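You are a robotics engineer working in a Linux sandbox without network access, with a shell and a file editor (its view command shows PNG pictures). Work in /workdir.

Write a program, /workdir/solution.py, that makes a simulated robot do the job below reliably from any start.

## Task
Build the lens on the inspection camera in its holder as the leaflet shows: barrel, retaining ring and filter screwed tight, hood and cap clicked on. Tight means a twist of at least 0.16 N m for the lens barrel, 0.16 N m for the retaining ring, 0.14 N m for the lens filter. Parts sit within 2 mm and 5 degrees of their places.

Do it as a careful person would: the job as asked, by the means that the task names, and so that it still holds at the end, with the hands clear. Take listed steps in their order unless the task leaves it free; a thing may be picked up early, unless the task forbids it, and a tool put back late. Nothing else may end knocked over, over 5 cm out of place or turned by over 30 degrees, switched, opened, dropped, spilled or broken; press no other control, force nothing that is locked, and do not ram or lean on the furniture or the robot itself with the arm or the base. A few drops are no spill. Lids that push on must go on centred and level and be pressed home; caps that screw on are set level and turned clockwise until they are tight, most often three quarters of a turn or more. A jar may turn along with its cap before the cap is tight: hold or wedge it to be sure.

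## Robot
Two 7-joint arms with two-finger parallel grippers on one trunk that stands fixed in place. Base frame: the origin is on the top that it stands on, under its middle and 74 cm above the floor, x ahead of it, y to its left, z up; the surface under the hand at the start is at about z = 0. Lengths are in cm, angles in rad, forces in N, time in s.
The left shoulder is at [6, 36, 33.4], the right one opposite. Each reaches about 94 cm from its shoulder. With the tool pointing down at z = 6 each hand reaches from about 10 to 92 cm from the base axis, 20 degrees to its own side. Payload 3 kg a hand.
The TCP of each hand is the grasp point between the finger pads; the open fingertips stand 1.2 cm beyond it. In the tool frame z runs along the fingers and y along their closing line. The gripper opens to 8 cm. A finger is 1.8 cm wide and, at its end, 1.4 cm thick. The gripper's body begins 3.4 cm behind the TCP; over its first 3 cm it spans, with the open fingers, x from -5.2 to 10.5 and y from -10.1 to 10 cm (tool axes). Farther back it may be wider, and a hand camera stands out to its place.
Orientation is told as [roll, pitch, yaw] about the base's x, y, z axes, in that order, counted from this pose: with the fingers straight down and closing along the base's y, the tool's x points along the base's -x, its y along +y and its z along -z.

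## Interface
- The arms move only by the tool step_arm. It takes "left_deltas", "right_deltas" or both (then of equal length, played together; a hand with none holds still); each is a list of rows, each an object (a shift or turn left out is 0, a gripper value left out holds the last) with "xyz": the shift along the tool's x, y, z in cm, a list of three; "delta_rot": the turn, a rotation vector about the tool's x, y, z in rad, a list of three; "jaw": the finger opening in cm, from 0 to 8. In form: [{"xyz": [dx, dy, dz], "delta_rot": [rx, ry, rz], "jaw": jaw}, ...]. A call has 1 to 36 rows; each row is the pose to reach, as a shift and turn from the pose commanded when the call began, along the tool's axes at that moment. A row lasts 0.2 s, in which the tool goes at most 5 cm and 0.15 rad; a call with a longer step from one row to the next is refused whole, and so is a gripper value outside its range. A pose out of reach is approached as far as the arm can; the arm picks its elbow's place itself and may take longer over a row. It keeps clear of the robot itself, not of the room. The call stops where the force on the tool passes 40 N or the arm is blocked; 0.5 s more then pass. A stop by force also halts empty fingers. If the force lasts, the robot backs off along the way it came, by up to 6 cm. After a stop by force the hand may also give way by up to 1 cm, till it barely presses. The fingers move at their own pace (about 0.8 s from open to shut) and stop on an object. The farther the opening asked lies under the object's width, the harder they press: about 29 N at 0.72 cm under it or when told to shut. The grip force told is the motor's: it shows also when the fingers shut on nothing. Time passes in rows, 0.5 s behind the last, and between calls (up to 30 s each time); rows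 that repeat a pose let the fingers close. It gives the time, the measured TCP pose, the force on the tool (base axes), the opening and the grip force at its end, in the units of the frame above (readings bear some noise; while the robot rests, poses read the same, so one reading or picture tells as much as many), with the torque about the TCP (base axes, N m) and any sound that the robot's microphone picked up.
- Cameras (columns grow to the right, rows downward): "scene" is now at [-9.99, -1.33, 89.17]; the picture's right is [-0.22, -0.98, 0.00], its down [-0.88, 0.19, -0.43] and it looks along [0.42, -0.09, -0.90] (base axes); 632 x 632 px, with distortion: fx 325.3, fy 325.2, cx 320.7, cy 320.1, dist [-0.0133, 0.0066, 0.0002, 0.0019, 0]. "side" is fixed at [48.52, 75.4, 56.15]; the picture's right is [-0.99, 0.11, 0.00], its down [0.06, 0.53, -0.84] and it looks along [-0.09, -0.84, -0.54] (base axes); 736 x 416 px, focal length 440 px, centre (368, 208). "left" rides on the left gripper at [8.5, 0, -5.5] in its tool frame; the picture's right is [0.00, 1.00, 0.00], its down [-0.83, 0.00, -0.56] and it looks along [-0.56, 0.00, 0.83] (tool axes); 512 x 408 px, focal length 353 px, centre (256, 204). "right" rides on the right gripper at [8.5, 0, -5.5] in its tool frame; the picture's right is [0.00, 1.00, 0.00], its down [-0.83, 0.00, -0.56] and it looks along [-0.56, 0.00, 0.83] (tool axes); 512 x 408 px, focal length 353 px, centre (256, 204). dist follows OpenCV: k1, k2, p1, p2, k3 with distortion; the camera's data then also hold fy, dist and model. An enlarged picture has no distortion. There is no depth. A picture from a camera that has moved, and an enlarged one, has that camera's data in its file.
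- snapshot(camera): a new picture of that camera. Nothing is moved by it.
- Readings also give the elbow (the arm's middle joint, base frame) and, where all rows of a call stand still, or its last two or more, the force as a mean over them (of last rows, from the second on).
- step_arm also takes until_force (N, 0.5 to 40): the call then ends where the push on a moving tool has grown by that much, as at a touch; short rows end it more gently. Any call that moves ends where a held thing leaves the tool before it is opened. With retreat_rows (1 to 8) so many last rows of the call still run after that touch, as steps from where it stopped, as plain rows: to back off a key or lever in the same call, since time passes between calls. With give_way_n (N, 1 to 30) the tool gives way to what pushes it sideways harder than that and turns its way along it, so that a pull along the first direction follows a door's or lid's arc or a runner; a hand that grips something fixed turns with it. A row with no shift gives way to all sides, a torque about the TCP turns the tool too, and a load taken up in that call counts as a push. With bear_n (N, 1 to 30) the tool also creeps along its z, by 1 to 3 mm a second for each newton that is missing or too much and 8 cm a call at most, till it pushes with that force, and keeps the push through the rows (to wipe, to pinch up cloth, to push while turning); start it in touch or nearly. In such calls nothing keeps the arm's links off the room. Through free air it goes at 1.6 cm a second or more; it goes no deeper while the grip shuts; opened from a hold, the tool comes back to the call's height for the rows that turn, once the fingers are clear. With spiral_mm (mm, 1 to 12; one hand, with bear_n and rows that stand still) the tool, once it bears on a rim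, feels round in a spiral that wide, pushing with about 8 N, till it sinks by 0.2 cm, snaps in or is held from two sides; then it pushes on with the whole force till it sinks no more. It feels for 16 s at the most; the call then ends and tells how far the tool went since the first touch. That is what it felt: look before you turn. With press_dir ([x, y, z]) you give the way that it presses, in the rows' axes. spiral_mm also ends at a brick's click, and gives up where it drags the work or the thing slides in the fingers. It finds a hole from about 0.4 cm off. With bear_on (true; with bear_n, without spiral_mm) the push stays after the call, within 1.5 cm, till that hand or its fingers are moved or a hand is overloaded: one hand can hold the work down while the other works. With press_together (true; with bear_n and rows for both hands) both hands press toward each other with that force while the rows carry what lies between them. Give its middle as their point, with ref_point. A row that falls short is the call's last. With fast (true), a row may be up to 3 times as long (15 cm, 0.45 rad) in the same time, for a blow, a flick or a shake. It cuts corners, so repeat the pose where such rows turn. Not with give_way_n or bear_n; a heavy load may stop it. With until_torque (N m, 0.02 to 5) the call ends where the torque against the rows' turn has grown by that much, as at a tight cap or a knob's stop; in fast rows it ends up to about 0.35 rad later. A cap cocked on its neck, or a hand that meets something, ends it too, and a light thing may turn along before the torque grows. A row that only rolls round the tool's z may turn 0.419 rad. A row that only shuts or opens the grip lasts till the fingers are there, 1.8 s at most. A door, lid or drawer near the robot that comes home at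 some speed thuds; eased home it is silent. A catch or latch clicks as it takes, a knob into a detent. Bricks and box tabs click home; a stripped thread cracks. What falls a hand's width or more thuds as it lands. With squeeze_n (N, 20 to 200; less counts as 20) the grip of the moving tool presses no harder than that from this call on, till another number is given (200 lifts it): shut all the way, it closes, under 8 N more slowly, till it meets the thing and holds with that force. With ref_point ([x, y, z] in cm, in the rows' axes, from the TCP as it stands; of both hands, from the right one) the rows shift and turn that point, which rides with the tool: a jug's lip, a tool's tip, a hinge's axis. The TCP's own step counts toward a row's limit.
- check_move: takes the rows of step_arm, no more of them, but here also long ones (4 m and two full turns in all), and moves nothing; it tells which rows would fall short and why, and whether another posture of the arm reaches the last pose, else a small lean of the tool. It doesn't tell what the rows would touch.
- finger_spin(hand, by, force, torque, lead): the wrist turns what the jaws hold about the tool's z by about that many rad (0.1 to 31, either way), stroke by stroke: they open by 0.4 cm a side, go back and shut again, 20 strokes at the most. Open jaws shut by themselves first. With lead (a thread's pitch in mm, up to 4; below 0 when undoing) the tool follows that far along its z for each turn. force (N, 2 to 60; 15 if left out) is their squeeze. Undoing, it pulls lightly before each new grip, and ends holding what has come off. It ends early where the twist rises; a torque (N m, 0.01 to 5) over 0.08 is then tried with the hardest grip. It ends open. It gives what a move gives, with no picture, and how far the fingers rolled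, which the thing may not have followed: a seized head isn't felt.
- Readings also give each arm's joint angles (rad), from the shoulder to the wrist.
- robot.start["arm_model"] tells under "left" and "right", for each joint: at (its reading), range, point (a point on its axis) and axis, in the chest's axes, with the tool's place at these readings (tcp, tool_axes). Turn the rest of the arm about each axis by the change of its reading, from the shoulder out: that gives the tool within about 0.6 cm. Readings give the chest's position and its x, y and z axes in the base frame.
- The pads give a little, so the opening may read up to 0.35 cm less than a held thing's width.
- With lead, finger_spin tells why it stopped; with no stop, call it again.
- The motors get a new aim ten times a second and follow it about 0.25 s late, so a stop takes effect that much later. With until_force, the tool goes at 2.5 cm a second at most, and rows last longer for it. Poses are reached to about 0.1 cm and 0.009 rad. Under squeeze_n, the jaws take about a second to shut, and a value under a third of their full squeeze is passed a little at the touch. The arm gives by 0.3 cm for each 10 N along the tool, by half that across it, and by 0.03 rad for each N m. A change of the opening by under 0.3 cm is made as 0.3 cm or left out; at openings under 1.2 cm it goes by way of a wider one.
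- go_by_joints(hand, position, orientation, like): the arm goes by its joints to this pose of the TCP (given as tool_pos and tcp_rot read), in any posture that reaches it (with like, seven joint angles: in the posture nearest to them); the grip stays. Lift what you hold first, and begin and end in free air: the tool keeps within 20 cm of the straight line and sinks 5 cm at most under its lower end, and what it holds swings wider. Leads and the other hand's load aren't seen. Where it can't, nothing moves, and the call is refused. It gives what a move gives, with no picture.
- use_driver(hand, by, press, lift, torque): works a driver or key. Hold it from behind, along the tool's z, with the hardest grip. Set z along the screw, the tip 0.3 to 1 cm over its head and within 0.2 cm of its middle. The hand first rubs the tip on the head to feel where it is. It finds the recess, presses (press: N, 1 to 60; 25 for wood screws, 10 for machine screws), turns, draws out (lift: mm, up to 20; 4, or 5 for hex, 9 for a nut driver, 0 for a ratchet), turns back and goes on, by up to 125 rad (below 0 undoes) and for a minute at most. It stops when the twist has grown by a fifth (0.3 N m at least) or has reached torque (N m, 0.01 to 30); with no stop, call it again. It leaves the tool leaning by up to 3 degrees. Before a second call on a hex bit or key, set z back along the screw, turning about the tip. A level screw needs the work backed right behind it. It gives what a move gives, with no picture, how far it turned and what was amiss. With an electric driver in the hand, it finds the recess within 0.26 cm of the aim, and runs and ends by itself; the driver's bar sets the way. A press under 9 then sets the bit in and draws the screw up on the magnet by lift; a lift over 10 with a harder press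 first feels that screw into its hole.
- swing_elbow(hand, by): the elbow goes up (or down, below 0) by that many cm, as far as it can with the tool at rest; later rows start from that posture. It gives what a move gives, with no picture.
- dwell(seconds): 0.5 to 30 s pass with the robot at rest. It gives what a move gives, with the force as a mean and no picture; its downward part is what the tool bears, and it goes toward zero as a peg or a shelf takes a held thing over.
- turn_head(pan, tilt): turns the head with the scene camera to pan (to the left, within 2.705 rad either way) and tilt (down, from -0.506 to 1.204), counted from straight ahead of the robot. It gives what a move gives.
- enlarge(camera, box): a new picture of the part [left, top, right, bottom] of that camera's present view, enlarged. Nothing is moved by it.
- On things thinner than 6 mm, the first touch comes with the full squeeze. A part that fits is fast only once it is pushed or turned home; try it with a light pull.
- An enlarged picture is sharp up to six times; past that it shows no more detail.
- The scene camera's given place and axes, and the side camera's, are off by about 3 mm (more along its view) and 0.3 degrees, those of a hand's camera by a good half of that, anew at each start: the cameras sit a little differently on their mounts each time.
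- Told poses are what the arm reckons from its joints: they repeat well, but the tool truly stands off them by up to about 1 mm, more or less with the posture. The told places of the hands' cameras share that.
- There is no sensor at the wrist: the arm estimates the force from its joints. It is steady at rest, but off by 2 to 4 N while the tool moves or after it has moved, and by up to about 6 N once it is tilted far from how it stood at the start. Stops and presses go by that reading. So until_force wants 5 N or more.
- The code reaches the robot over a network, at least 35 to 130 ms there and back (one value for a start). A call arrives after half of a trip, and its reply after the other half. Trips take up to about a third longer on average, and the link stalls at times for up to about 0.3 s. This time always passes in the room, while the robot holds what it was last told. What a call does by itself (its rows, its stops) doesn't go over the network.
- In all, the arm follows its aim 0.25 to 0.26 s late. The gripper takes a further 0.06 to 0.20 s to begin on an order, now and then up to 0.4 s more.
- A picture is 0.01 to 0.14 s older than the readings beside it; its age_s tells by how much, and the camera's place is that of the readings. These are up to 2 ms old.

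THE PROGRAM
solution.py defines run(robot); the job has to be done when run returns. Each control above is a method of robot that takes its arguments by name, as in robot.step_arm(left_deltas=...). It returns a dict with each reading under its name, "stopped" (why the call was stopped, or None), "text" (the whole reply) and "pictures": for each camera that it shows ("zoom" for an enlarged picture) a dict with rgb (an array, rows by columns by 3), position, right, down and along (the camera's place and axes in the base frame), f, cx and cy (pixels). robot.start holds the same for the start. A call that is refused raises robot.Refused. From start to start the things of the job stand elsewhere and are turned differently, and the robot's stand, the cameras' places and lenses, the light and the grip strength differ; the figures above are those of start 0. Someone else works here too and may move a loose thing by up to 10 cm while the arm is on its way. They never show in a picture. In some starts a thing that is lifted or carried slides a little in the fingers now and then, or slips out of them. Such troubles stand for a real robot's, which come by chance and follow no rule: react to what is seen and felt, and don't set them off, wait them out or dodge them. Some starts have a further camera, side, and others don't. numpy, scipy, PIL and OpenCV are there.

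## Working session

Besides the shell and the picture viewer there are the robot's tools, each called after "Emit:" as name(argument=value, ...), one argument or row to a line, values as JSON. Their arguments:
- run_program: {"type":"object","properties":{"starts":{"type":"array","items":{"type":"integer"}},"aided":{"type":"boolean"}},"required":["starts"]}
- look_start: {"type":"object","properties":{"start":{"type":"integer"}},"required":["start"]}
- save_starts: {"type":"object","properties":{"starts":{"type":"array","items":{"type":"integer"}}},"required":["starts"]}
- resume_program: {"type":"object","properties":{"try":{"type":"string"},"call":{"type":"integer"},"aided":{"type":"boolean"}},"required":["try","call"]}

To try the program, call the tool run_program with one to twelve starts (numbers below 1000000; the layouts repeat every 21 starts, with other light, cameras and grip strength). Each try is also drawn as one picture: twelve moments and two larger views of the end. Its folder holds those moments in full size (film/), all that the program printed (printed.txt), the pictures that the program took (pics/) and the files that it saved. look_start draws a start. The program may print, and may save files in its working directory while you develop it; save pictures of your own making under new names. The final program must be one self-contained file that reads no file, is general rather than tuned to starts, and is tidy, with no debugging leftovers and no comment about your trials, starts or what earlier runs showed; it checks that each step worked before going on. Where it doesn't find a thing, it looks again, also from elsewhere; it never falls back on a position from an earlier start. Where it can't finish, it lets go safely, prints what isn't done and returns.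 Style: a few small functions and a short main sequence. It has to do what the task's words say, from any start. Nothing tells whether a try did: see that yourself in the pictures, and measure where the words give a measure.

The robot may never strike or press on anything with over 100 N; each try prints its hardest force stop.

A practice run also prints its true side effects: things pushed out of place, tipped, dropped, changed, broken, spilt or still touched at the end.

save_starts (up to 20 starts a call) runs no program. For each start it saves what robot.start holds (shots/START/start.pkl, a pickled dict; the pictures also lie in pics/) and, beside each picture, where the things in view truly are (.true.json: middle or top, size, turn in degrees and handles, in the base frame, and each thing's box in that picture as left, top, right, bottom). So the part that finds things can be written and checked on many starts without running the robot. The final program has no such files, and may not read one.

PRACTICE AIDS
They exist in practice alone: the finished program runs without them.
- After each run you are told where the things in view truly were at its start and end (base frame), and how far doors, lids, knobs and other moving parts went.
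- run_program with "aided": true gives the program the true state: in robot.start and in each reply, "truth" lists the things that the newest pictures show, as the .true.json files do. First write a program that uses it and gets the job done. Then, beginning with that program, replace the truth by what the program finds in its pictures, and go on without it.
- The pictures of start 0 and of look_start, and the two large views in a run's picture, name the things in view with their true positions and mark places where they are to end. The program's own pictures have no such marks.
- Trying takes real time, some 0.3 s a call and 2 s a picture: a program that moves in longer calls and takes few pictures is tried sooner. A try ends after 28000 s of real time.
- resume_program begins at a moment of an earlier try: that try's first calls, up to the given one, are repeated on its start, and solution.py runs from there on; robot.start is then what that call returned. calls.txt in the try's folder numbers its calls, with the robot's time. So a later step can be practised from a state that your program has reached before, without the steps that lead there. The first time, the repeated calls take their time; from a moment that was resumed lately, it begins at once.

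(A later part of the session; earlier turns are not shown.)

```bash
cd /workdir && cat src/d_bench.py src/e_arm.py
```

```text
# ---------------------------------------------------------------- the bench

@dataclass
class Block:
    """A box whose edges along its z are rounded; with no width it is a cylinder."""
    middle: np.ndarray
    axes: np.ndarray
    half: tuple
    rounding: float = 0.0

    def distance(self, points):
        x, y, z = np.moveaxis(abs((points - self.middle) @ self.axes) - self.half, -1, 0)
        side = np.hypot(np.maximum(x, 0), np.maximum(y, 0)) + np.minimum(np.maximum(x, y), 0) - self.rounding
        return np.hypot(np.maximum(side, 0), np.maximum(z, 0)) + np.minimum(np.maximum(side, z), 0)


def upright(x, y, yaw, half_x, half_y, top, rounding=0.0):
    return Block(np.array([x, y, 0]), turn(yaw * UP), (half_x, half_y, top), rounding)


def body(part):
    return Block(part.middle, axes_about(part.axis), (0, 0, part.height / 2), part.radius)


BENCH_WIDTH = 120.0
TRAY_FLOOR, TRAY_RIM, RIM_WIDTH = 0.8, 1.7, 1.3
LEAFLET_WIDTH, LEAFLET_LENGTH, LEAFLET_LEAN, LEAFLET_DEPTH = 42.0, 29.7, deg(26.5), 19.3
PIXEL = 0.2                                 # of views from the top


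def top_view(z):
    xs, ys = np.arange(-4, 72, PIXEL), np.arange(-76, 76, PIXEL)
    return grid(xs, ys, [z]).reshape(len(xs), len(ys), 3)


def find_limits(pictures):
    """How far the bench's top goes to the right and to the left, from the change of colour at both its edges."""
    xs, shifts, evidence = np.arange(4, 63, 1.0), span(17, 0.25), 0
    for edge in (-BENCH_WIDTH / 2, BENCH_WIDTH / 2):
        points = grid(xs, shifts + edge, [0]).reshape(len(xs), len(shifts), 3)
        steps = np.ma.masked_invalid([p.colours(points + [0, 1, 0]) - p.colours(points - [0, 1, 0]) for p in pictures])
        steps = np.linalg.norm(np.ma.median(np.ma.median(steps, 0), 0).filled(0), axis=1)
        evidence += np.convolve(steps / steps.max(), np.ones(7), "same")
    return shifts[evidence.argmax()] + np.array([-1, 1]) * (BENCH_WIDTH / 2 - 0.6)


def find_leaflet(pictures):
    """The middle of its lower edge and its heading, from the paper's bright border."""
    up = np.array([math.sin(LEAFLET_LEAN), 0, math.cos(LEAFLET_LEAN)])
    border = [([0, y, 0], -up) for y in np.linspace(-0.47, 0.47, 16) * LEAFLET_WIDTH]
    border += [(s * up + [0, way * LEAFLET_WIDTH / 2, 0], [0, way, 0]) for s in range(1, 16, 2) for way in (1, -1)]
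    points, outward = np.moveaxis(np.array(border), 1, 0)
    best, reach = np.array([48.0, 0.0, 0.0]), np.array([16, 28, 0.25])
    for step in (1.0, 0.2):
        poses = best + grid(span(reach[0], step), span(reach[1], step), span(reach[2], step / 20))
        turned = Rotation.from_rotvec(poses[:, 2:] * UP).as_matrix().transpose(0, 2, 1)
        inside, outside = ((points + way * step * outward) @ turned + poses[:, None] * [1, 1, 0] for way in (-1, 1))
        rise = sum(np.nan_to_num(np.clip((p.colours(inside) - p.colours(outside))[..., 0], -0.3, 0.3)) for p in pictures)
        best, reach = poses[rise.sum(1).argmax()], np.array([1.2, 1.2, 0.06])
    return best


def find_trays(pictures, limits):
    """The outer rectangles of the reddish trays."""
    points = top_view(TRAY_RIM)
    redness = np.fmin.reduce([picture.colours(points) @ [1, -1, 0] for picture in pictures])
    mask = (redness > 0.3) & (limits[0] < points[..., 1]) & (points[..., 1] < limits[1])
    trays = []
    for contour in cv2.findContours(mask.astype(np.uint8), cv2.RETR_EXTERNAL, cv2.CHAIN_APPROX_NONE)[0]:
        if cv2.contourArea(contour) * PIXEL ** 2 > 150:
            rim = points[contour[:, 0, 1], contour[:, 0, 0]]
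            middle, size, yaw = cv2.minAreaRect(rim[:, :2].astype(np.float32))
            fit = least_squares(lambda v: upright(*v, 99).distance(rim) + PIXEL / 2,
                                [*middle, deg(yaw), size[0] / 2, size[1] / 2], loss="cauchy", f_scale=0.15)
            trays.append(upright(*fit.x, TRAY_RIM))
    return trays


def find_spots(picture):
    """Places where edges of all directions lie close together."""
    points = top_view(1.5)
    tones = picture.colours(points)
    seen = cv2.erode(np.isfinite(tones[..., 0]).astype(np.uint8), np.ones((7, 7)))
    field = cv2.GaussianBlur(edge_field(np.nan_to_num(tones), 0.7, 0.15) * seen[..., None], (0, 0), 1.8 / PIXEL)
    busy = field[..., 2] - np.hypot(field[..., 0], field[..., 1])
    peaks = (busy == maximum_filter(busy, 15)) & (busy > 0.06) & (cv2.erode(seen, np.ones((29, 29))) > 0)
    return points[peaks][np.argsort(-busy[peaks])]


class Bench:
    """What stands where."""

    def __init__(self):
        self.parts = [replace(part) for part in PARTS]
        self.mount, self.built, self.trays = replace(MOUNT), [], []
        self.limits = [-52.0, 52.0]
        self.fixtures = [upright(-3, 0, 0, 0, 0, 14, 6.5), upright(-8, 0, 0, 3, 0, 90, 3)]
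        for y in (-36, 36):
            self.fixtures += [upright(6, y, 0, 0, 0, 28, 7.2), upright(-1, y, 0, 6, 2, 9, 7.5)]
        self.leaflet = [upright(90, 0, 0, 48, 200, 27)]

    def learn(self, pictures):
        self.limits = find_limits(pictures)
        self.trays = find_trays(pictures, self.limits)
        x, y, yaw = find_leaflet(pictures)
        axes = turn(yaw * UP) @ turn([0, LEAFLET_LEAN, 0])
        self.leaflet = [Block([x, y, 0] + axes[:, 0] * 6.5, axes, (7, LEAFLET_WIDTH / 2 + 0.5, LEAFLET_LENGTH + 0.5)),
                        upright(x + LEAFLET_DEPTH + 20, 0, 0, 20, 200, 200)]

    def floor(self, points):
        """The points moved onto the mat or the tray under them."""
        points = points * [1, 1, 0]
        within = sum((tray.distance(points) < -RIM_WIDTH / 2 for tray in self.trays), 0 * points[..., 0])
        return points + np.multiply.outer(within * TRAY_FLOOR, UP)

    def furniture(self):
        wall, next_bench = upright(0, self.limits[0] - 20, 0, 200, 20, 200), upright(0, self.limits[1] + 22, 0, 200, 20, 12)
        return [*self.fixtures, *self.leaflet, wall, next_bench]

    def obstacles(self, but=()):
        blocks = self.furniture()
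        for tray, way in itertools.product(self.trays, (1, -1)):
            for along in np.eye(3)[:2]:
                middle = tray.middle + tray.axes @ (way * along * tray.half - way * along * RIM_WIDTH / 2)
                blocks.append(Block(middle, tray.axes, np.where(along, RIM_WIDTH / 2, tray.half)))
        if self.mount.foot is not None:
            blocks += [upright(*self.mount.foot[:2], 0, 0, 0, top, r) for r, top in ((6.3, 0.8), (4.7, 2.3), (3.6, 5.2))]
        return blocks + [body(part) for part in self.parts if part.foot is not None and part not in but]

    def clearance(self, balls, but=()):
        """How far balls (x, y, z, radius) stay from everything, as the least over their last axis."""
        points, radii = balls[..., :3], balls[..., 3]
        free = np.min([block.distance(points) for block in self.obstacles(but)], 0)
        return (np.where(points[..., 2] - radii < self.floor(points)[..., 2] + 0.12, -1, free) - radii).min(-1)

    def loose(self):
        return [part for part in self.parts if part not in self.built]

    def guess(self, part, spot, picture, reach, tumbled=False):
        """The part as it best fits the picture around this spot, and how well it does."""
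        axes = [UP, -UP] if tumbled else [UP]
        if tumbled or part.height > 2 * part.radius:
            axes += [part.lying(yaw) for yaw in np.arange(36) * deg(10)]
        spot, steps = spot * [1, 1, 0], span(reach, 0.15)
        shifts = self.floor(spot + grid(steps, steps, [0])) - spot
        if part is self.mount:
            shifts[:, 2] = part.seat
        return recognise([part.resting(spot, axis) for axis in axes], picture, shifts)

    def assign(self, sightings):
        """Gives each loose part one of the places where something was seen, so that all together fit best."""
        parts, places, best = self.loose(), [], {}
        for part, seen, score in sorted(sightings, key=lambda sighting: -sighting[2]):
            if score > 0.15 and apart(seen.middle, self.mount.foot) > 5:
                k = next((k for k, place in enumerate(places) if place.distance(seen.middle) < 0.7), len(places))
                places[k:k + 1] = places[k:k + 1] or [body(seen)]
                best.setdefault((part, k), (seen, score))
        scores = [[best.get((part, k), (None, 0))[1] for k in range(len(places) + len(parts))] for part in parts]
        for part, k in zip(parts, linear_sum_assignment(scores, maximize=True)[1]):
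            part.move_to(best.get((part, k), [None])[0])
# ---------------------------------------------------------------- arms

CAMERA_PLACE = np.array([8.5, 0.0, -5.5])
CAMERA_AXES = turn([0, -0.5974, 0]) @ np.array([[0.0, -1.0, 0.0], [1.0, 0.0, 0.0], [0.0, 0.0, 1.0]])
TIP = 1.0                                   # the fingertips' end beyond the TCP
PALM = 3.4                                  # the gripper's body behind it
DRIFT = 0.15                                # of the third joint, which swings the elbow aside
TWIST_RANGE = (deg(-200), deg(105))         # of the hand against the line from the shoulder


def hand_balls(jaw):
    """Points of the hand in the tool's frame, each with the room that it needs."""
    fingers = [(x, way * (jaw / 2 + y * thick), z, 0) for x in (-0.9, 0, 0.9) for y in (0, 0.5, 1) for way in (1, -1)
               for z, thick in ((TIP, 1.4), (0, 1.45), (-1, 1.8), (-2.2, 2.4))]
    body = [(x, y, z, 0.5) for y in np.linspace(-10.3, 10.3, 11) for x, z in ((-2.2, -PALM), (2.2, -PALM), (-3, -8), (3, -8))]
    boxes = grid([-5.3, 7.5, 11], [-1.7, 1.7], [-9.3, -4.8], [0.6])
    return np.array([*fingers, *body, *boxes, (5, 0, -7, 2.2), (0, 7, -13, 3.5), (0, -7, -13, 3.5)])


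def placed(balls, p, R):
    return np.column_stack([p + balls[:, :3] @ R.T, balls[:, 3]])


def line(start, end, step=3.0):
    """Poses after start up to end, on a straight line."""
    (p0, R0), (p, R) = start, end
    w = rotvec(R0.T @ R)
    n = math.ceil(max(np.linalg.norm(p - p0) / step, np.linalg.norm(w) / 0.14, 1))
    return [(p0 + (p - p0) * k / n, R0 @ turn(w * k / n)) for k in range(1, n + 1)]


def raised(pose, by):
    return pose[0] + by * UP, pose[1]


class Arm:
    """One arm with its gripper and hand camera."""

    def __init__(self, robot, name, readings):
        self.robot, self.name, self.readings = robot, name, readings
        self.side = 1 if name == "left" else -1
        model = robot.start["arm_model"][name]
        self.model = {key: np.array(value) for key, value in model.items()}
        self.chest = np.array(robot.start["chest position"])
        self.shoulder = self.model["point"][0] + self.chest
        self.camera_error = np.zeros(6)
        self.mount = None                   # the mount's top by this arm's reckoning
        self.offsets = [np.zeros(3)]
        self.aim = self.pose()
        self.load = None                    # what it holds, posed in the tool's frame
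        p = self.shoulder * [1, 1, 0] + [43, -self.side * 3, 37]
        self.home = p, self.facing(p)

    def read(self, what):
        return self.readings[f"{self.name}_{what}"]

    def pose(self):
        R = Rotation.from_euler("xyz", self.read("tcp_rot")).as_matrix() @ tool_axes(0)
        return self.read("tool_pos") + np.median(self.offsets[-5:], 0), R

    def call(self, control, **arguments):
        reply = getattr(self.robot, control)(**arguments)
        self.readings.update(reply)
        return reply

    # -- pictures

    def picture(self, point=None, radius=None):
        """The whole view, or the enlarged surroundings of a point."""
        if point is None:
            told = self.robot.snapshot(camera=self.name)["pictures"][self.name]
        else:
            view = self.view(*self.pose())
            half = np.clip(view.scale(point) * radius, 20, 204) * np.array([512 / 408, 1])
            middle = np.clip(view.project(point), half, [512, 408] - half)
            box = [int(round(v)) for v in (*(middle - half), *(middle + half))]
            told = self.robot.enlarge(camera=self.name, box=box)["pictures"]["zoom"]
        axes = np.stack([told["right"], told["down"], told["along"]], 1)
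        tcp = told["position"] - axes @ CAMERA_AXES.T @ CAMERA_PLACE
        self.offsets.append(tcp - self.read("tool_pos"))
        picture = Picture(np.array(told["position"]), axes, told["f"], (told["cx"], told["cy"]), told["rgb"])
        return picture.corrected(self.camera_error)

    def view(self, p, R):
        """The camera as it would stand at this pose of the tool."""
        return Picture(p + R @ CAMERA_PLACE, R @ CAMERA_AXES, 353.0, (256, 204)).corrected(self.camera_error)

    # -- kinematics

    def bearing(self, p):
        return math.atan2(p[1] - self.shoulder[1], p[0] - self.shoulder[0])

    def facing(self, p, twist=0.0, tilt=0.0):
        """The tool's axes at p; with no twist the camera is on the shoulder's side."""
        return tool_axes(self.bearing(p) + self.side * twist, tilt)

    def twist_and_tilt(self, p, R):
        twist = self.side * (yaw_of(R) - self.bearing(p))
        cut = sum(TWIST_RANGE) / 2 - math.pi
        return (twist - cut) % math.tau + cut, math.atan2(R[2, 0], -R[2, 2])

    def may_reach(self, p, R):
        """A quick test, from how far the wrist would be from the shoulder."""
        x, y, z = (p - self.shoulder) @ R
        return 22.6 < math.hypot(math.hypot(x, y) - 8.8, z - 21) < 70

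    def pushed_out(self, p, R):
        """The pose, moved away from the shoulder if the arm cannot fold so far."""
        for _ in range(30):
            if apart(p, self.shoulder) < 33 and not self.may_reach(p, R):
                p = p + 0.5 * heading(self.bearing(p))
        return p, R

    def chain(self, joints):
        """The joints' places and axes and the tool's pose at these joint angles."""
        R, t, places, axes = np.eye(3), self.chest, [], []
        for axis, place, angle in zip(self.model["axis"], self.model["point"], joints - self.model["at"]):
            places.append(R @ place + t)
            axes.append(R @ axis)
            R = R @ turn(axis * angle)
            t = places[-1] - R @ place
        return np.array(places), np.array(axes), R @ self.model["tcp"] + t, R @ self.model["tool_axes"].T

    def posture(self, pose, joints, elbow_up):
        """The joint angles near these that reach the pose, or None."""
        free = np.arange(7) != 2 if elbow_up else np.ones(7)
        joints, (p, R) = free * joints, pose
        for _ in range(10):
            places, axes, tcp, tool = self.chain(joints)
            error = np.r_[(p - tcp) / 100, cv2.Rodrigues(R @ tool.T)[0].ravel()]
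            if np.linalg.norm(error) < 0.002:
                return joints
            J = np.r_[np.cross(axes, tcp - places).T / 100, axes.T] * free
            joints = joints + J.T @ np.linalg.solve(J @ J.T + 1e-4 * np.eye(6), error)
            joints = np.clip(joints, self.model["range"][:, 0] + 0.02, self.model["range"][:, 1] - 0.02)
        return None

    def postures(self, path):
        """The joint angles along a path on which the elbow is raised whenever it has drifted aside, or None."""
        result = [np.array(self.read("joint angles"))]
        for pose in path:
            result.append(self.posture(pose, result[-1], abs(result[-1][2]) > DRIFT))
            if result[-1] is None:
                return None
        return result[1:]

    def link_balls(self, joints):
        """Balls that hold the arm from its elbow to the hand."""
        places, axes, tcp, R = self.chain(joints)
        elbow, wrist, forearm, inward = places[3], places[4], -self.side * axes[4], -self.side * axes[5]
        return np.array([(*middle, radius) for middle, radius in (
            (elbow + 5.5 * axes[3], 6), (elbow - 5.5 * axes[3], 6), (wrist - 34 * forearm, 6), (wrist - 25 * forearm, 6),
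            (wrist - 14 * forearm + 7 * inward, 5), (wrist + 7.5 * inward, 6), (wrist, 5.7),
            (tcp - 13 * R[:, 2], 5), (tcp - 19 * R[:, 2], 5.5), (tcp - 25 * R[:, 2], 5.5))])

    def sweep(self, start, end):
        """Poses from start to end that keep off the arm's base and within the wrist's range."""
        ends = np.array([[*p, *self.twist_and_tilt(p, R), apart(p, self.shoulder)] for p, R in (start, end)])
        change = ends[1] - ends[0]
        swing = abs(change[3] + self.side * (self.bearing(end[0]) - self.bearing(start[0])))
        n = math.ceil(max(np.linalg.norm(change[:3]) / 3, math.hypot(swing, change[4]) / 0.11, 1))
        path = []
        for *p, twist, tilt, radius in np.linspace(*ends, n + 1)[1:-1]:
            p = p + heading(self.bearing(p)) * max(0, min(radius, 30) - apart(p, self.shoulder))
            path.append(self.pushed_out(p, self.facing(p, twist, tilt)))
        return path + [end]

    # -- moves

    def rows(self, path):
        p0, R0 = self.aim
        return [{"xyz": list(R0.T @ (p - p0)), "delta_rot": list(rotvec(R0.T @ R))} for p, R in path]

    def allows(self, path):
        """Whether the arm reaches the whole path without meeting the robot itself."""
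        path = path[::-1][::math.ceil(len(path) / 36)][::-1]
        return "short" not in self.robot.check_move(**{f"{self.name}_deltas": self.rows(path)})["text"]

    def follow(self, path, step=4.5, jaw=None, **options):
        """Goes along a path; returns why it was stopped, if it was."""
        dense = [pose for start, end in zip([self.aim, *path], path) for pose in line(start, end, step)]
        for first in range(0, len(dense), 36):
            part = dense[first:first + 36]
            rows = self.rows(part)
            if jaw is not None:
                rows[0]["jaw"] = jaw
            stopped = self.call("step_arm", **{f"{self.name}_deltas": rows}, **options)["stopped"]
            self.settle(None if stopped else part[-1])
            if stopped:
                return stopped
        return None

    def settle(self, aim=None):
        """Keeps track of the commanded pose, which the measured one follows only roughly."""
        p, R = self.pose()
        if aim is None or np.linalg.norm(p - aim[0]) > 0.3:
            self.aim = p, R
        else:
            self.aim = aim[0] + 0.3 * (p - aim[0]), turn(0.3 * rotvec(R @ aim[1].T)) @ aim[1]

    def go(self, path, **options):
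        """Goes along a path through free air and checks that it arrived."""
        stopped = self.follow(path, **options)
        if stopped or np.linalg.norm(self.pose()[0] - path[-1][0]) > 0.5:
            raise Trouble(f"the {self.name} hand did not arrive: {stopped or 'out of reach'}")

    def home_in(self, pose):
        """Takes up what the arm fell short of a pose."""
        for _ in range(3):
            miss = (pose[0] - self.pose()[0]) * [1, 1, 0]
            log("  miss", miss * 10)  #dev
            if np.linalg.norm(miss) < 0.03:
                break
            self.go([(self.aim[0] + miss, pose[1])])

    def rise(self, by, **options):
        self.go([raised(self.aim, by)], step=2, **options)

    def grip(self, jaw, **options):
        self.follow([self.aim], jaw=jaw, **options)

    def raise_elbow(self):
        joints = self.posture(self.aim, self.read("joint angles"), True)
        if joints is not None and abs(self.read("joint angles")[2]) > DRIFT / 2:
            self.call("go_by_joints", hand=self.name, position=list(self.read("tool_pos")),
                      orientation=list(self.read("tcp_rot")), like=list(joints))
            self.settle()

    def cruise(self, path, jaw=None):
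        """Goes along a long path in legs, so that the elbow stays up."""
        cuts = [k + 1 for k, joints in enumerate(self.postures(path[:-1]) or []) if abs(joints[2]) > DRIFT]
        for first, last in zip([0, *cuts], [*cuts, None]):
            if first:
                self.raise_elbow()
            self.go(path[first:last], jaw=jaw)

    # -- the load

    def holds(self, part):
        return 2 * part.radius - 1 < self.read("finger_gap") < 2 * part.radius + 0.2

    def release(self, jaw):
        self.load = None
        self.grip(jaw)

    def hold(self, part):
        """Notes where the part sits in the hand."""
        p, R = self.pose()
        self.load = part.at(R.T @ (part.foot - p), R.T @ part.axis)

    def carried(self):
        p, R = self.pose()
        return self.load.at(p + R @ self.load.foot, R @ self.load.axis)

    def bringing(self, foot, R):
        """The tool's pose with these axes that brings the load's foot there."""
        return foot - R @ self.load.foot, R

    def righted(self, R, axis=UP):
        """The axes nearest to R that give the load this axis."""
        return Rotation.align_vectors([axis], [R @ self.load.axis])[0].as_matrix() @ R
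```

```bash
cd /workdir && cat src/f_plan.py src/g_job.py; cat dev/devhead.py dev/r1.py
```

```text
# ---------------------------------------------------------------- planning

def part_balls(part):
    rims = np.repeat([[part.radius, z] for z in (0, part.height / 2, part.height)], 8, 0)
    return np.column_stack([part.foot + revolve(part, rims, np.arange(24) * math.tau / 8), np.zeros(24)])


def standing(part):
    return part.axis[2] > 0.9


def grasp(part, yaw, tilt):
    """The tool's pose on the part; of a lying part, yaw counts from its axis."""
    reach = TIP * math.cos(tilt) + 0.9 * abs(math.sin(tilt))
    if abs(part.axis[2]) < 0.7:
        along = max(part.height / 2, part.height - 2)
        return part.foot + along * part.axis, tool_axes(yaw + math.atan2(part.axis[1], part.axis[0]), tilt)
    under_palm = part.height - (PALM - 0.6 - part.radius * abs(math.sin(tilt))) / math.cos(tilt)
    height = max(reach + (max(part.grip - 0.15, 0.25) if tilt else part.grip), under_palm)
    return part.middle + (height - part.height / 2) * UP, tool_axes(yaw, tilt)


def direct(part, yaw, tilt):
    """Whether this grasp lets the hand build the part in or, if it lies, stand it up."""
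    return tilt == 0 if standing(part) else yaw == 0 and tilt >= deg(45)


def withdrawn(pose, by=6):
    """The pose drawn back along the fingers, from where the hand's camera looks at the grasp's place."""
    return raised((pose[0] - by * pose[1][:, 2], pose[1]), by / 4)


class Planner:
    """Finds grasps, places and paths at which the whole arm is clear of the bench and the other arm."""

    def __init__(self, bench, arms):
        self.bench, self.resting = bench, {}
        for arm, other in (arms, arms[::-1]):
            joints = other.posture(other.home, other.postures(other.sweep(other.aim, other.home))[-1], True)
            hand = np.array([(0, 0, -1, 5.5), (0, 7, -6, 5), (0, -7, -6, 5), (8, 0, -7, 4.5), (-3, 0, -7, 4)])
            self.resting[arm] = np.r_[other.link_balls(joints), placed(hand, *other.home)]

    def hand_room(self, load, poses, jaw, but=()):
        balls = np.r_[hand_balls(jaw), part_balls(load)] if load else hand_balls(jaw)
        return self.bench.clearance(np.array([placed(balls, *pose) for pose in poses]), but)

    def link_room(self, arm, postures):
        balls, other = np.array([arm.link_balls(joints) for joints in postures]), self.resting[arm]
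        between = np.linalg.norm(balls[:, :, None, :3] - other[:, :3], axis=-1) - balls[:, :, None, 3] - other[:, 3]
        return np.minimum(self.bench.clearance(balls), between.min((1, 2)) - 2)

    def route(self, arm, goal, jaw, then=()):
        """The lowest clear path to the goal from which the arm also reaches the poses after it, or None."""
        lowest = min(arm.aim[0][2], goal[0][2])
        for height in [lowest] + [h for h in (10, 15, 21, 28, 36) if h > lowest + 2]:
            up, down = ([pose] + [arm.pushed_out(*raised(pose, by)) for by in np.arange(height - pose[0][2], 1, -3)[::-1]]
                        for pose in (arm.aim, goal))
            path = [*up, up[-1], *arm.sweep(up[-1], down[-1]), *down[::-1]]
            room = self.hand_room(arm.load, path, jaw)
            if room[-1] < 0:
                return None
            if room.min() < min(1.5, room[0], room[-1]) - 0.1:
                continue
            postures = arm.postures(path + list(then))
            if postures is None:
                return None
            room = self.link_room(arm, postures)
            if room.min() > min(0, room[0] - 0.3) and room[-1] > 0:
                return path if arm.allows(path + list(then)) else None
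        return None

    def picks(self, arms, part, last_used):
        """Ways to take the part, the best first, as (arm, yaw, tilt, jaw)."""
        if abs(part.axis[2]) > 0.7:
            ways = [(yaw, tilt) for yaw in range(0, 360, 10) for tilt in (-15, 0, 8, 15, 22, 30, 40, 48)]
        else:
            ways = [(yaw, tilt) for yaw in (0, 180) for tilt in (0, 15, 30, 40, 46, 52)]
        ways, choices = np.radians(ways), []
        for spare in (1.4, 0.7):
            jaw = 2 * part.radius + spare
            poses = [grasp(part, *way) for way in ways]
            rooms = np.min([self.hand_room(None, [raised(pose, by) for pose in poses], jaw, [part])
                            for by in (0, 2.5, 5)], 0)
            for arm, ((yaw, tilt), pose, room) in itertools.product(arms, zip(ways, poses, rooms)):
                twist = arm.twist_and_tilt(*pose)[0]
                if room > 0.1 and TWIST_RANGE[0] < twist < TWIST_RANGE[1] and all(arm.may_reach(*q) for q in (pose, raised(pose, 3), withdrawn(pose))):
                    cost = 2.5 * max(0, 0.9 - room) - spare + abs(twist) / 5 + apart(pose[0], arm.shoulder) / 40
                    cost += 0.2 * (arm is not last_used) + 2 * abs(tilt) + (0 if direct(part, yaw, tilt) else 3)
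                    choices.append((cost, (arm, yaw, tilt, jaw)))
        return [choice for _, choice in sorted(choices, key=lambda choice: choice[0])]

    def places(self, arm):
        """Free places on the bench at which this arm can take its load from above, the nearest first."""
        places = self.bench.floor(grid(np.arange(10, 60, 2.0), np.arange(-56, 57, 2.0), [0]))
        room = np.min([block.distance(places + 0.5 * UP) for block in self.bench.obstacles()], 0) - arm.load.radius
        space = np.min([block.distance(places + 6 * UP) for block in self.bench.furniture()], 0)
        reach = np.linalg.norm((places - arm.shoulder)[:, :2], axis=1)
        good = (room > 1.2) & (space > 6) & (29 < reach) & (reach < 62)
        good &= np.linalg.norm((places - self.bench.mount.foot)[:, :2], axis=1) > 13
        cost = np.linalg.norm(places - arm.aim[0], axis=1) / 10 - np.minimum(room, 4.5)
        return places[good][np.argsort(cost[good])]

    def rests(self, arm, jaw):
        """Yields poses that set the load down where it is better to take: standing if it can, else as it is."""
        for axes, place in itertools.product((arm.righted(arm.aim[1]), arm.aim[1]), self.places(arm)[:150]):
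            for twist in np.radians([0, -30, 30, -60, 60, -90, 90, -120, -150, -180]):
                R = turn(UP * (arm.bearing(place) + arm.side * twist - yaw_of(axes))) @ axes
                part = arm.load.resting(place, R @ arm.load.axis)
                pose = arm.bringing(part.foot, R)
                if arm.may_reach(*pose) and self.hand_room(arm.load, [raised(pose, 0.25), withdrawn(pose)], jaw).min() > 0.6:
                    if any(direct(part, *way[1:3]) for way in self.picks([arm], part, arm)):
                        yield pose


# ---------------------------------------------------------------- the job

VIEWPOINTS = ((27, 11, 0, 0), (29, 11, 0, 20), (29, 11, 0, 42), (29, 34, 0, 42), (29, 34, 0, 20), (27, 34, 0, 0),
              (33, 24, 80, 0))              # of each hand's camera: x, y to its own side, yaw, tilt
MOUNT_VIEWS = ((0, 0, 10), (0, 5, 3.5), (0, 0, 3), (80, 0, 3), (-80, 0, 3), (-170, 0, 3))   # twist, aside, above
SQUEEZE = 25


def camera_fit(views, top):
    """The camera's error and the mount's top that best explain where each picture shows that top."""
    def misses(v):
        result = [v[:3] / 0.2, v[3:6] / 0.004]
        for picture, seen in views:
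            local, corrected = (seen - picture.position) @ picture.axes, picture.corrected(v[:6])
            miss = ([*v[6:], top[2]] - corrected.position) @ corrected.axes - local
            result.append(miss @ axes_about(unit(local)) / [0.015, 0.015, 0.1])
        return np.concatenate(result)
    fit = least_squares(misses, np.r_[np.zeros(6), top[:2]], loss="soft_l1", x_scale="jac")
    log("camera", fit.x[:3], fit.x[3:6] * 1000, fit.x[6:], (fit.fun[6:].reshape(-1, 3) * [0.15, 0.15, 1]).ravel())  #dev
    return fit.x[:6], np.r_[fit.x[6:], top[2]]


class Job:
    def __init__(self, robot):
        readings = dict(robot.start)
        self.arms = [Arm(robot, name, readings) for name in ("left", "right")]
        self.bench = Bench()
        self.planner = Planner(self.bench, self.arms)
        self.active = None

    # -- getting about

    def park(self, arm):
        if np.linalg.norm(arm.aim[0] - arm.home[0]) > 1:
            up = raised(arm.aim, max(0, 35 - arm.aim[0][2]))
            arm.cruise(self.planner.route(arm, arm.home, 8) or [up, up, *arm.sweep(up, arm.home)])
            arm.raise_elbow()

    def travel(self, arm, goal, then=()):
        """Goes there if there is a clear way. Only one arm works at a time; the other waits aside."""
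        self.park(self.arms[arm is self.arms[0]])
        path = self.planner.route(arm, goal, 2 * arm.load.radius if arm.load else 8, then)
        if path:
            self.active = arm
            arm.cruise(path, None if arm.load else 8)
        return bool(path)

    # -- finding things

    def tour(self):
        """Yields the hand cameras' pictures from all over the bench."""
        for arm in sorted(self.arms, key=lambda arm: arm is not self.active):
            for x, y, yaw, tilt in VIEWPOINTS:
                R = tool_axes(arm.side * deg(yaw), deg(tilt))
                if self.travel(arm, ([x, arm.side * y, 38] - R @ CAMERA_PLACE, R)):
                    yield arm, arm.picture()
                else: log("no way to viewpoint", arm.name, x, y, yaw, tilt)  #dev

    def locate(self, tumbled=()):
        """Finds all loose parts, and the mount if it is not yet known, by an enlarged look at every spot."""
        bench, sightings, looked = self.bench, [], []
        wanted = bench.loose() + [bench.mount] * (bench.mount.foot is None)
        for arm, picture in self.tour():
            for spot in find_spots(picture):
                known = bench.furniture() + [body(seen) for _, seen, score in sightings if score > 0.5]
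                if min(block.distance(spot) for block in known) > 0.5 and sum(apart(spot, s) < 2.5 for s in looked) < 2:
                    looked.append(spot)
                    zoom = arm.picture(spot, 7.5)
                    sightings += [(part, *bench.guess(part, spot, zoom, 4, part in tumbled)) for part in wanted]
        if bench.mount.foot is None:
            bench.mount.move_to(max((s for s in sightings if s[0] is bench.mount), key=lambda s: s[2])[1])
        bench.assign(sightings)
        log("located", len(looked), [(p.name, p.foot) for p in bench.loose() if p.foot is None])  #dev

    def calibrate(self, arm):
        """Finds how the hand's camera truly sits, from views of the mount from all round."""
        mount, views = self.bench.mount, []
        for twist, aside, above in MOUNT_VIEWS:
            R = arm.facing(mount.top, deg(twist))
            if self.travel(arm, (mount.top + above * UP - aside * R[:, 0], R)):
                picture = arm.picture(mount.middle, 4)
                seen, fit = recognise([mount], picture, grid(span(1, 0.1), span(1, 0.1), [0]), rise=0.2)
                note(picture, seen, "mount", fit)  #dev
                if fit > 0.15:
                    views.append((picture, seen.top))
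        if len(views) < 3:
            raise Trouble("the camera's mount is not to be seen")
        arm.camera_error, arm.mount = camera_fit(views, mount.top)
        mount.foot = arm.mount - mount.height * UP

    def inspect(self, arm, part):
        """Measures a loose part from close by."""
        picture = arm.picture(part.middle, max(part.radius, part.height / 2) + 2)
        axes = [turn(yaw * UP) @ part.axis for yaw in ([0] if abs(part.axis[2]) > 0.9 else span(0.15, 0.05))]
        shifts = grid(span(1, 0.1), span(1, 0.1), [0])
        guesses = [part.at(part.middle - axis * part.height / 2, axis) for axis in axes]
        seen, fit = recognise(guesses, picture, shifts, lean=0.001 if len(axes) == 1 else 0.03)
        note(picture, seen, "inspect", fit, seen.foot - part.foot)  #dev
        if fit < 0.2:
            part.move_to(None)
            raise Trouble(f"the {part.name} is not where it was")
        part.move_to(seen)

    # -- handling a part

    def take(self, part):
        """Lifts the part; returns the arm and whether its grasp is one that needs no second one."""
        for arm, yaw, tilt, jaw in self.planner.picks(self.arms, part, self.active)[:60]:
            pose = grasp(part, yaw, tilt)
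            if self.travel(arm, withdrawn(pose), [raised(pose, 4), pose]):
                break
        else:
            raise Trouble(f"the {part.name} is out of reach")
        log("take", part.name, arm.name, np.degrees(arm.twist_and_tilt(*pose)), jaw, pose[0])  #dev
        self.inspect(arm, part)
        pose = grasp(part, yaw, tilt)
        arm.go([raised(pose, part.top[2] - pose[0][2] + 3)], jaw=jaw)
        arm.go([pose], step=0.6, until_force=10)
        arm.grip(0, squeeze_n=SQUEEZE)
        log("  gap", arm.read("finger_gap"), arm.read("grasp_force"), arm.pose()[0] - pose[0])  #dev
        if not arm.holds(part):
            raise Trouble(f"the fingers missed the {part.name}")
        arm.hold(part)
        part.move_to(None)
        arm.rise(2.5)
        return arm, tilt == 0 and standing(arm.carried())

    def examine(self, arm):
        """Measures how the load sits in the fingers."""
        part, R = arm.carried(), arm.pose()[1]
        picture = arm.picture(part.middle, max(part.radius, part.height / 2) + 1.2)
        guesses = [part.at(part.middle - axis * part.height / 2, axis)
                   for axis in (turn(R[:, 1] * lean) @ part.axis for lean in span(0.2, 0.1))]
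        seen, fit = recognise(guesses, picture, grid(span(0.8, 0.1), span(0.2, 0.1), [0]) @ R.T, rise=0.1, lean=0.05)
        note(picture, seen, "held", fit, R.T @ (seen.foot - part.foot), np.degrees(R.T @ (seen.axis - part.axis)))  #dev
        if fit > 0.2:
            arm.hold(seen)

    def put_down(self, arm, part):
        """Sets the load down at a free place."""
        jaw = min(2 * part.radius + 1.4, 8)
        self.examine(arm)
        for pose in itertools.islice(self.planner.rests(arm, jaw), 20):
            if self.travel(arm, raised(pose, 1), [pose, withdrawn(pose)]):
                break
        else:
            raise Trouble(f"there is no room to set the {part.name} down")
        log("put down", np.degrees(arm.twist_and_tilt(*pose)), pose[0])  #dev
        log("  ", arm.follow([raised(pose, -0.15)], step=0.15, until_force=6), arm.carried().foot)  #dev
        rest = part.resting(self.bench.floor(arm.carried().middle), UP if standing(arm.carried()) else arm.carried().axis)
        part.move_to(rest)
        arm.release(jaw)
        arm.go([withdrawn(arm.aim)], step=1.5)

    def fetch(self, part):
        """Takes the part standing and from above, setting it down on the way if that needs a new grasp."""
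        for _ in range(4):
            arm, ready = self.take(part)
            if ready:
                return arm
            self.put_down(arm, part)
        raise Trouble(f"the {part.name} cannot be taken from above")

    # -- building

    def bring(self, arm, part):
        """Carries the load beside the lens and measures both; returns the point that its foot has to pass."""
        built = self.bench.built
        highest = max([self.bench.mount, *built], key=lambda other: other.top[2])
        highest = replace(highest, foot=np.r_[arm.mount[:2], highest.seat], among=[p for p in built if p is not highest])
        for twist in (0, -30, 30, -60, 60, -90, 90):
            R = arm.righted(arm.facing(highest.top, deg(twist)))
            over, home = (arm.bringing(np.r_[arm.mount[:2], z], R) for z in (highest.top[2] + 1.5, part.seat))
            if self.planner.hand_room(None, [over, home], 8, self.bench.parts).min() > -99:
                if self.travel(arm, (over[0] - 5 * R[:, 0], R), [over, home]):
                    break
        else:
            raise Trouble("the lens is out of reach")
        self.examine(arm)
        picture = arm.picture(highest.top, highest.radius + 1)
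        seen, fit = recognise([highest], picture, grid(span(0.4, 0.05), span(0.4, 0.05), [0]))
        note(picture, seen, "top", fit, seen.top - highest.top)  #dev
        if fit < 0.15:
            raise Trouble(f"the {highest.name} is not to be seen on top")
        return seen.top + np.clip(highest.top - seen.top, -0.03, 0.03)

    def lower(self, arm, part, entry):
        """Lowers the load through the entry till it sits or the palm is down on the lens."""
        R = arm.righted(arm.aim[1])
        start = arm.bringing(entry + 0.25 * UP, R)
        arm.go([raised(start, 1.2), start], step=1)
        arm.home_in(start)
        lowest = max(part.seat - 0.2, entry[2] + 0.4 - PALM - arm.load.foot[2])
        stopped = arm.follow([raised(arm.aim, lowest - arm.carried().foot[2])], step=0.15, until_force=7)
        log("  lowered", arm.carried().foot - [*entry[:2], part.seat], bool(stopped), arm.read("ft_force"))  #dev

    def verify(self, arm, part):
        """Checks from close by that the part sits in its place."""
        built = replace(part, foot=np.r_[arm.mount[:2], part.seat], axis=UP, among=self.bench.built)
        picture = arm.picture(built.middle, max(part.radius, part.height / 2) + 1)
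        seen, fit = recognise([built], picture, grid(span(0.1, 0.1), span(0.1, 0.1), span(1.5, 0.1)), rise=0.1, lean=0.03)
        note(picture, seen, "verify", fit, seen.foot - built.foot, np.degrees(seen.axis[:2]))  #dev
        part.move_to(built)
        self.bench.built.append(part)

    def build_in(self, part):
        arm = self.fetch(part)
        entry = self.bring(arm, part)
        self.lower(arm, part, entry)
        arm.release(2 * part.radius + 1.4)
        arm.rise(max(entry[2], part.seat + part.height) + 3.5 - arm.aim[0][2])
        arm.grip(8)
        self.verify(arm, part)

    def survey(self):
        for arm in self.arms:
            self.park(arm)
        self.bench.learn([picture for _, picture in self.tour()])
        self.locate()
        for arm in sorted(self.arms, key=lambda arm: arm is not self.active):
            self.calibrate(arm)


import pickle, time, os
np.set_printoptions(precision=2, suppress=True, linewidth=200)
def log(*a): print(*[round(float(v), 2) if isinstance(v, (float, np.floating)) else v for v in a], flush=True)
def plain(p): return {k: getattr(p, k) for k in ('position', 'axes', 'f', 'centre', 'rgb')}
NOTES = []
def note(picture, seen, what, *a):
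    log(f"  [{len(NOTES)}]", what, seen.name, *a)
    d = plain(picture); d['rgb'] = cv2.imencode('.png', d['rgb'])[1]
    NOTES.append((what, seen.name, seen.foot, seen.axis, [(p.name, p.foot) for p in seen.among], d, a[0]))
class Counted:
    def __init__(s, robot): s.r = robot; s.start = robot.start; s.n = 0; s.last = {}
    def __getattr__(s, k):
        f = getattr(s.r, k)
        if not callable(f) or k == 'Refused': return f
        def g(**a):
            s.n += 1; r = f(**a)
            for line_ in r['text'].split('\n'):
                if any(w in line_.lower() for w in ('sound', 'heard', 'click', 'thud', 'crack')): log('   ~', s.n, line_[:200])
            if r.get('stopped'): log('   !', s.n, k, r['stopped'][:150])
            s.last = r; return r
        return g
def save_state(job, robot, tag):
    b = job.bench
    st = dict(n=robot.n, model=robot.start['arm_model'], chest=robot.start['chest position'], parts=[(p.foot, p.axis) for p in b.parts], mount=b.mount.foot, built=len(b.built),
              trays=[(t.middle, t.axes, t.half, t.rounding) for t in b.trays], leaflet=[(t.middle, t.axes, t.half, t.rounding) for t in b.leaflet], limits=b.limits,
              arms=[(a.camera_error, a.mount, a.offsets, a.aim, a.load and (a.load.name, a.load.foot, a.load.axis)) for a in job.arms], readings={k: v for k, v in job.arms[0].readings.items() if k.startswith(('left_', 'right_'))},
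              active=job.active and job.active.name)
    pickle.dump(st, open(f'state_{tag}.pkl', 'wb')); log('STATE', tag, 'call', robot.n, 'clock', robot.last.get('clock'))
def load_state(robot, f):
    st = pickle.load(open(f, 'rb')); robot.n = st['n']
    robot.start = {'arm_model': st['model'], 'chest position': st['chest'], **st['readings'], **{k: v for k, v in robot.start.items() if k.startswith(('left_', 'right_'))}}
    job = Job(robot); b = job.bench
    for p, (f_, a) in zip(b.parts, st['parts']): p.foot, p.axis = f_, a
    b.mount.foot, b.mount.axis = st['mount'], UP; b.built = b.parts[:st['built']]; b.trays = [Block(*t) for t in st['trays']]; b.leaflet = [Block(*t) for t in st['leaflet']]; b.limits = st['limits']
    for a, (e, m, o, aim, load) in zip(job.arms, st['arms']):
        a.camera_error, a.mount, a.offsets, a.aim = e, m, o, aim
        if load: a.load = [p for p in b.parts if p.name == load[0]][0].at(*load[1:])
        if a.name == st['active']: job.active = a
    return job


def run(robot):
    robot = Counted(robot)
    try:
        if robot.start['clock'] > 1: job = load_state(robot, '/workdir/dev/state.pkl')
        else:
            job = Job(robot); job.survey(); save_state(job, robot, 0)
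        for part in job.bench.loose()[:7]:
            job.build_in(part); save_state(job, robot, len(job.bench.built))
    finally:
        pickle.dump(NOTES, open('notes.pkl', 'wb'))
```

View /workdir/start0/pics/000_scene.png

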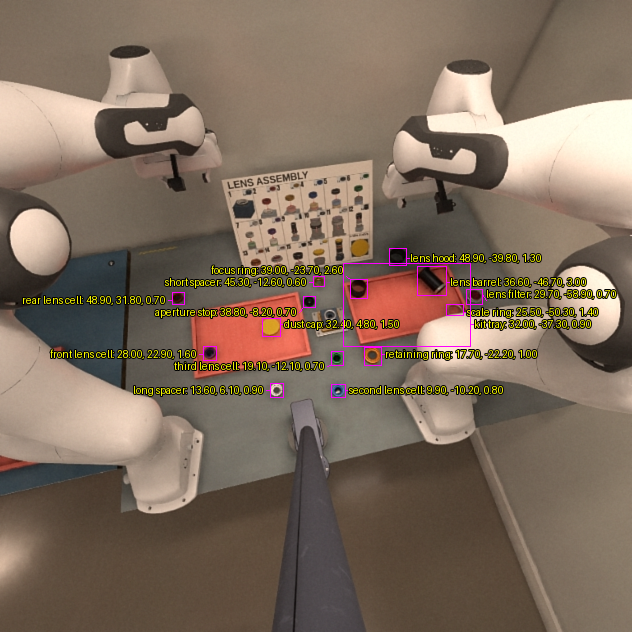

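```bash
cd /workdir && cat dev/lay.py dev/t13.py dev/t12.py dev/fake.py dev/data.py; cat dev/mont.py; ls out | head -50
```

```text
# cache of layouts (bench furniture + true parts)
from fake import *
def layouts(S,which=None):
    fn='/workdir/dev/lay.pkl'; L=pickle.load(open(fn,'rb')) if os.path.exists(fn) else {}
    for f in sorted(glob.glob('/workdir/runs/01[3-9]_*/D.pkl'))+['/workdir/runs/012_start13/D.pkl']:
        n=int(f.split('start')[1].split('/')[0])%21
        if n in L: continue
        T,W,Z,_=pickle.load(open(f,'rb')); b=S.Bench(); b.learn([S.Picture(**w) for _,w in W])
        m=max((b.guess(b.mount,s,S.Picture(**z),3) for _,s,z in Z),key=lambda q:q[1])[0]; P=[]
        for p in b.parts:
            t=T[p.name]; c=np.array(t['centre'])
            if 'barrel' in p.name: g=max((b.guess(p,s,S.Picture(**z),4) for _,s,z in Z if S.apart(s,c)<5),key=lambda q:q[1])[0]; P.append((g.foot,g.axis))
            else: P.append((np.r_[c[:2],t['foot_top_z'][0]],S.UP))
        tb=lambda B:[(t.middle,t.axes,t.half,t.rounding) for t in B]
        L[n]=dict(mount=m.foot,parts=P,trays=tb(b.trays),leaflet=tb(b.leaflet),limits=b.limits); pickle.dump(L,open(fn,'wb'))
    for n in sorted(L):
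        if which and n not in which: continue
        st=L[n]; r=Fake(n,S); job=S.Job(r); b=job.bench
        for p,(f_,a) in zip(b.parts,st['parts']): p.foot,p.axis=f_,a
        b.mount.foot,b.mount.axis=st['mount'],S.UP; b.trays=[S.Block(*t) for t in st['trays']]; b.leaflet=[S.Block(*t) for t in st['leaflet']]; b.limits=st['limits']
        for a in job.arms: job.park(a); a.mount=b.mount.top
        yield n,r,job
from lay import *
import collections
S=src(); S.log=lambda *a:None
def why(job,arm,goal,then):
    P=job.planner
    if P.hand_room(None,[goal],8)[0]<0: return 'hand'
    up,over=(S.raised(p,max(0,28-p[0][2])) for p in(arm.aim,goal))
    path=[arm.aim,*S.line(arm.aim,up),up,*arm.sweep(up,over),over,*S.line(over,goal)]
    J=arm.postures(path+then)
    if J is None:
        k=next(k for k in range(1,len(path)+3) if arm.postures((path+then)[:k]) is None); return f'ik{k-len(path)}'
    room=P.link_room(arm,J)
    if room.min()<0:
        k=room.argmin(); balls=arm.link_balls(J[k]); d=np.array([o.distance(balls[:,:3])-balls[:,3] for o in job.bench.obstacles()]); i,j=np.unravel_index(d.argmin(),d.shape)
        return f'link o{i} b{j}' if d.min()<0 else 'other'
    return 'ok' if P.route(arm,goal,8,then) else 'route'
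for n,r,job in layouts(S):
    b=job.bench
    for p in b.parts:
        W=job.planner.picks(job.arms,p,None)
        k=next((k for k,(arm,yaw,tilt,jaw) in enumerate(W[:400]) if job.planner.route(arm,S.withdrawn(S.grasp(p,yaw,tilt)),8,[S.raised(S.grasp(p,yaw,tilt),4),S.grasp(p,yaw,tilt)])),None)
        if k is None:
            C=collections.Counter((arm.name[0],round(np.degrees(tilt)),why(job,arm,S.withdrawn(S.grasp(p,yaw,tilt)),[S.raised(S.grasp(p,yaw,tilt),4),S.grasp(p,yaw,tilt)])) for arm,yaw,tilt,jaw in W[:150])
            print(n,p.name,p.middle,len(W),dict(C))
        elif k>40 or W[k][2]>S.deg(31) or W[k][2]<0 or 'barrel' in p.name: print('   ',n,p.name,p.middle,k,W[k][0].name,np.degrees(W[k][1:3]),W[k][3])
        p.foot=None
# offline planning test on true layouts
from fake import *
import json
S=src(); S.log=lambda *a:None
def truth(n):
    T={}
    for f in glob.glob(f'shots/{n}/pics/*.true.json'):
        J=json.load(open(f))
        for t in (J if isinstance(J,list) else J.get('things',J)): T[t['name']]=t
    return T
for f in sorted(glob.glob('runs/013_*/D.pkl'))+['runs/012_start13/D.pkl']:
    n=int(f.split('start')[1].split('/')[0]); T,W,Z,_=pickle.load(open(f,'rb'))
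    r=Fake(n,S); job=S.Job(r); b=job.bench; b.learn([S.Picture(**w) for _,w in W])
    b.mount.move_to(max((b.guess(b.mount,s,S.Picture(**z),3) for _,s,z in Z),key=lambda q:q[1])[0])
    for p in b.parts:
        t=T[p.name]; c=np.array(t['centre'])
        if 'barrel' in p.name: p.move_to(max((b.guess(p,s,S.Picture(**z),4) for _,s,z in Z if S.apart(s,c)<5),key=lambda q:q[1])[0])
        else: p.foot,p.axis=np.r_[c[:2],t['foot_top_z'][0]],S.UP
    for a in job.arms: job.park(a); a.mount=b.mount.top
    job.inspect=lambda *a:None; job.examine=lambda *a:None; S.Arm.holds=lambda *a:True
    out=[]
    def lg(*a):
        if a[0] in('take','put down'): out.append(f"{a[1][:6]+' '+a[2][0] if a[0]=='take' else 'put'} {np.round(a[3] if a[0]=='take' else a[1]).astype(int)}")
    S.log=lg; S.note=lambda *a:None; S.Arm.picture=lambda *a:None; rec=S.recognise; S.recognise=lambda g,*a,**k:(g[0],1)
    t0=time.time()
    for p in b.parts:
        try: job.build_in(p)
        except S.Trouble as e: out.append('!!! '+str(e)); job.active.load=None; p.foot=None
    S.recognise=rec
    print(n,b.mount.foot,round(r.t),round(time.time()-t0),'; '.join(out))
from data import *
from scipy.spatial.transform import Rotation
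class Fake:
    """kinematic stand-in"""
    def __init__(s,n,S=None):
        s.start=pickle.load(open(f'/workdir/shots/{n}/start.pkl','rb')); s.S=S; s.R=dict(s.start); s.t=0
        if S: s.arms={k:S.Arm(s,k,s.R) for k in('left','right')}
    def set(s,name,p,R,j):
        s.R[name+'_tool_pos']=np.array(p); s.R[name+'_tcp_rot']=Rotation.from_matrix(R@s.S.tool_axes(0).T).as_euler('xyz'); s.R[name+'_joint angles']=np.array(j)
    def reply(s): return {**{k:v for k,v in s.R.items() if k.startswith(('left_','right_'))},'stopped':None,'text':''}
    def step_arm(s,**k):
        for name in('left','right'):
            if name+'_deltas' in k:
                a=s.arms[name]; p,R=a.pose()
                path=[(p+R@r['xyz'],R@s.S.turn(r['delta_rot'])) for r in k[name+'_deltas']]
                for r in k[name+'_deltas']:
                    if 'jaw' in r: s.R[name+'_finger_gap']=r['jaw']
                J=a.postures(path); s.t+=0.2*len(path)+.5
                if J is not None: s.set(name,*path[-1],J[-1])
        return s.reply()
    def check_move(s,**k): return {'text':''}
    def go_by_joints(s,hand,position,orientation,like): s.R[hand+'_joint angles']=np.array(like); return s.reply()
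import sys,pickle,glob,os,time
sys.path.insert(0,'/workdir/dev'); from mont import mont
import numpy as np
np.set_printoptions(precision=2,suppress=True,linewidth=170)
def src(*names):
    import types
    m=types.ModuleType('S'); sys.modules['S']=m
    code=''.join(open(f).read() for f in sorted(glob.glob('/workdir/src/*.py')) if not names or os.path.basename(f)[0] in names)
    open('/tmp/S.py','w').write(code); exec(compile(code,'/tmp/S.py','exec'),m.__dict__); return m
def surveys(S,pat='*'):
    for f in sorted(glob.glob(f'/workdir/runs/{pat}/D.pkl')):
        D=pickle.load(open(f,'rb'))
        if len(D)!=4: continue
        yield f.split('/')[-2],D[0],[S.Picture(*[w[k] for k in('position','axes','f','centre','rgb')]) for _,w in D[1]]
def dots(pic,P,im=None,col=(0,255,0),k=1):
    import cv2
    if im is None: im=cv2.resize((255*(pic.rgb[:,:,::-1]/255.)**.7).astype('u1'),None,fx=k,fy=k,interpolation=cv2.INTER_CUBIC)
    for u,v in pic.project(np.array(P))*k:
        if 0<=u<im.shape[1] and 0<=v<im.shape[0]: im[int(v),max(0,int(u)-1):int(u)+1]=col
    return im
import sys, cv2, numpy as np
def mont(files, cols, out, scale=1.0, labels=None):
    ims=[cv2.imread(f) if isinstance(f,str) else f for f in files]
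    ims=[cv2.resize(i,None,fx=scale,fy=scale,interpolation=cv2.INTER_AREA if scale<1 else cv2.INTER_CUBIC) for i in ims]
    h=max(i.shape[0] for i in ims); w=max(i.shape[1] for i in ims)
    rows=(len(ims)+cols-1)//cols
    M=np.zeros((rows*h,cols*w,3),np.uint8)
    for k,i in enumerate(ims):
        r,c=divmod(k,cols); M[r*h:r*h+i.shape[0],c*w:c*w+i.shape[1]]=i
        if labels: cv2.putText(M,str(labels[k]),(c*w+4,r*h+16),0,0.5,(0,255,255),1,cv2.LINE_AA)
    cv2.imwrite(out,M)
if __name__=='__main__':
    mont(sys.argv[4:],int(sys.argv[1]),sys.argv[3],float(sys.argv[2]),[f.split('/')[-1] for f in sys.argv[4:]])
a.png
l.png
m.png
sc.png
sc0.png
sc12.png
sc18.png
sc6.png
sd.png
w.png
z.png
```

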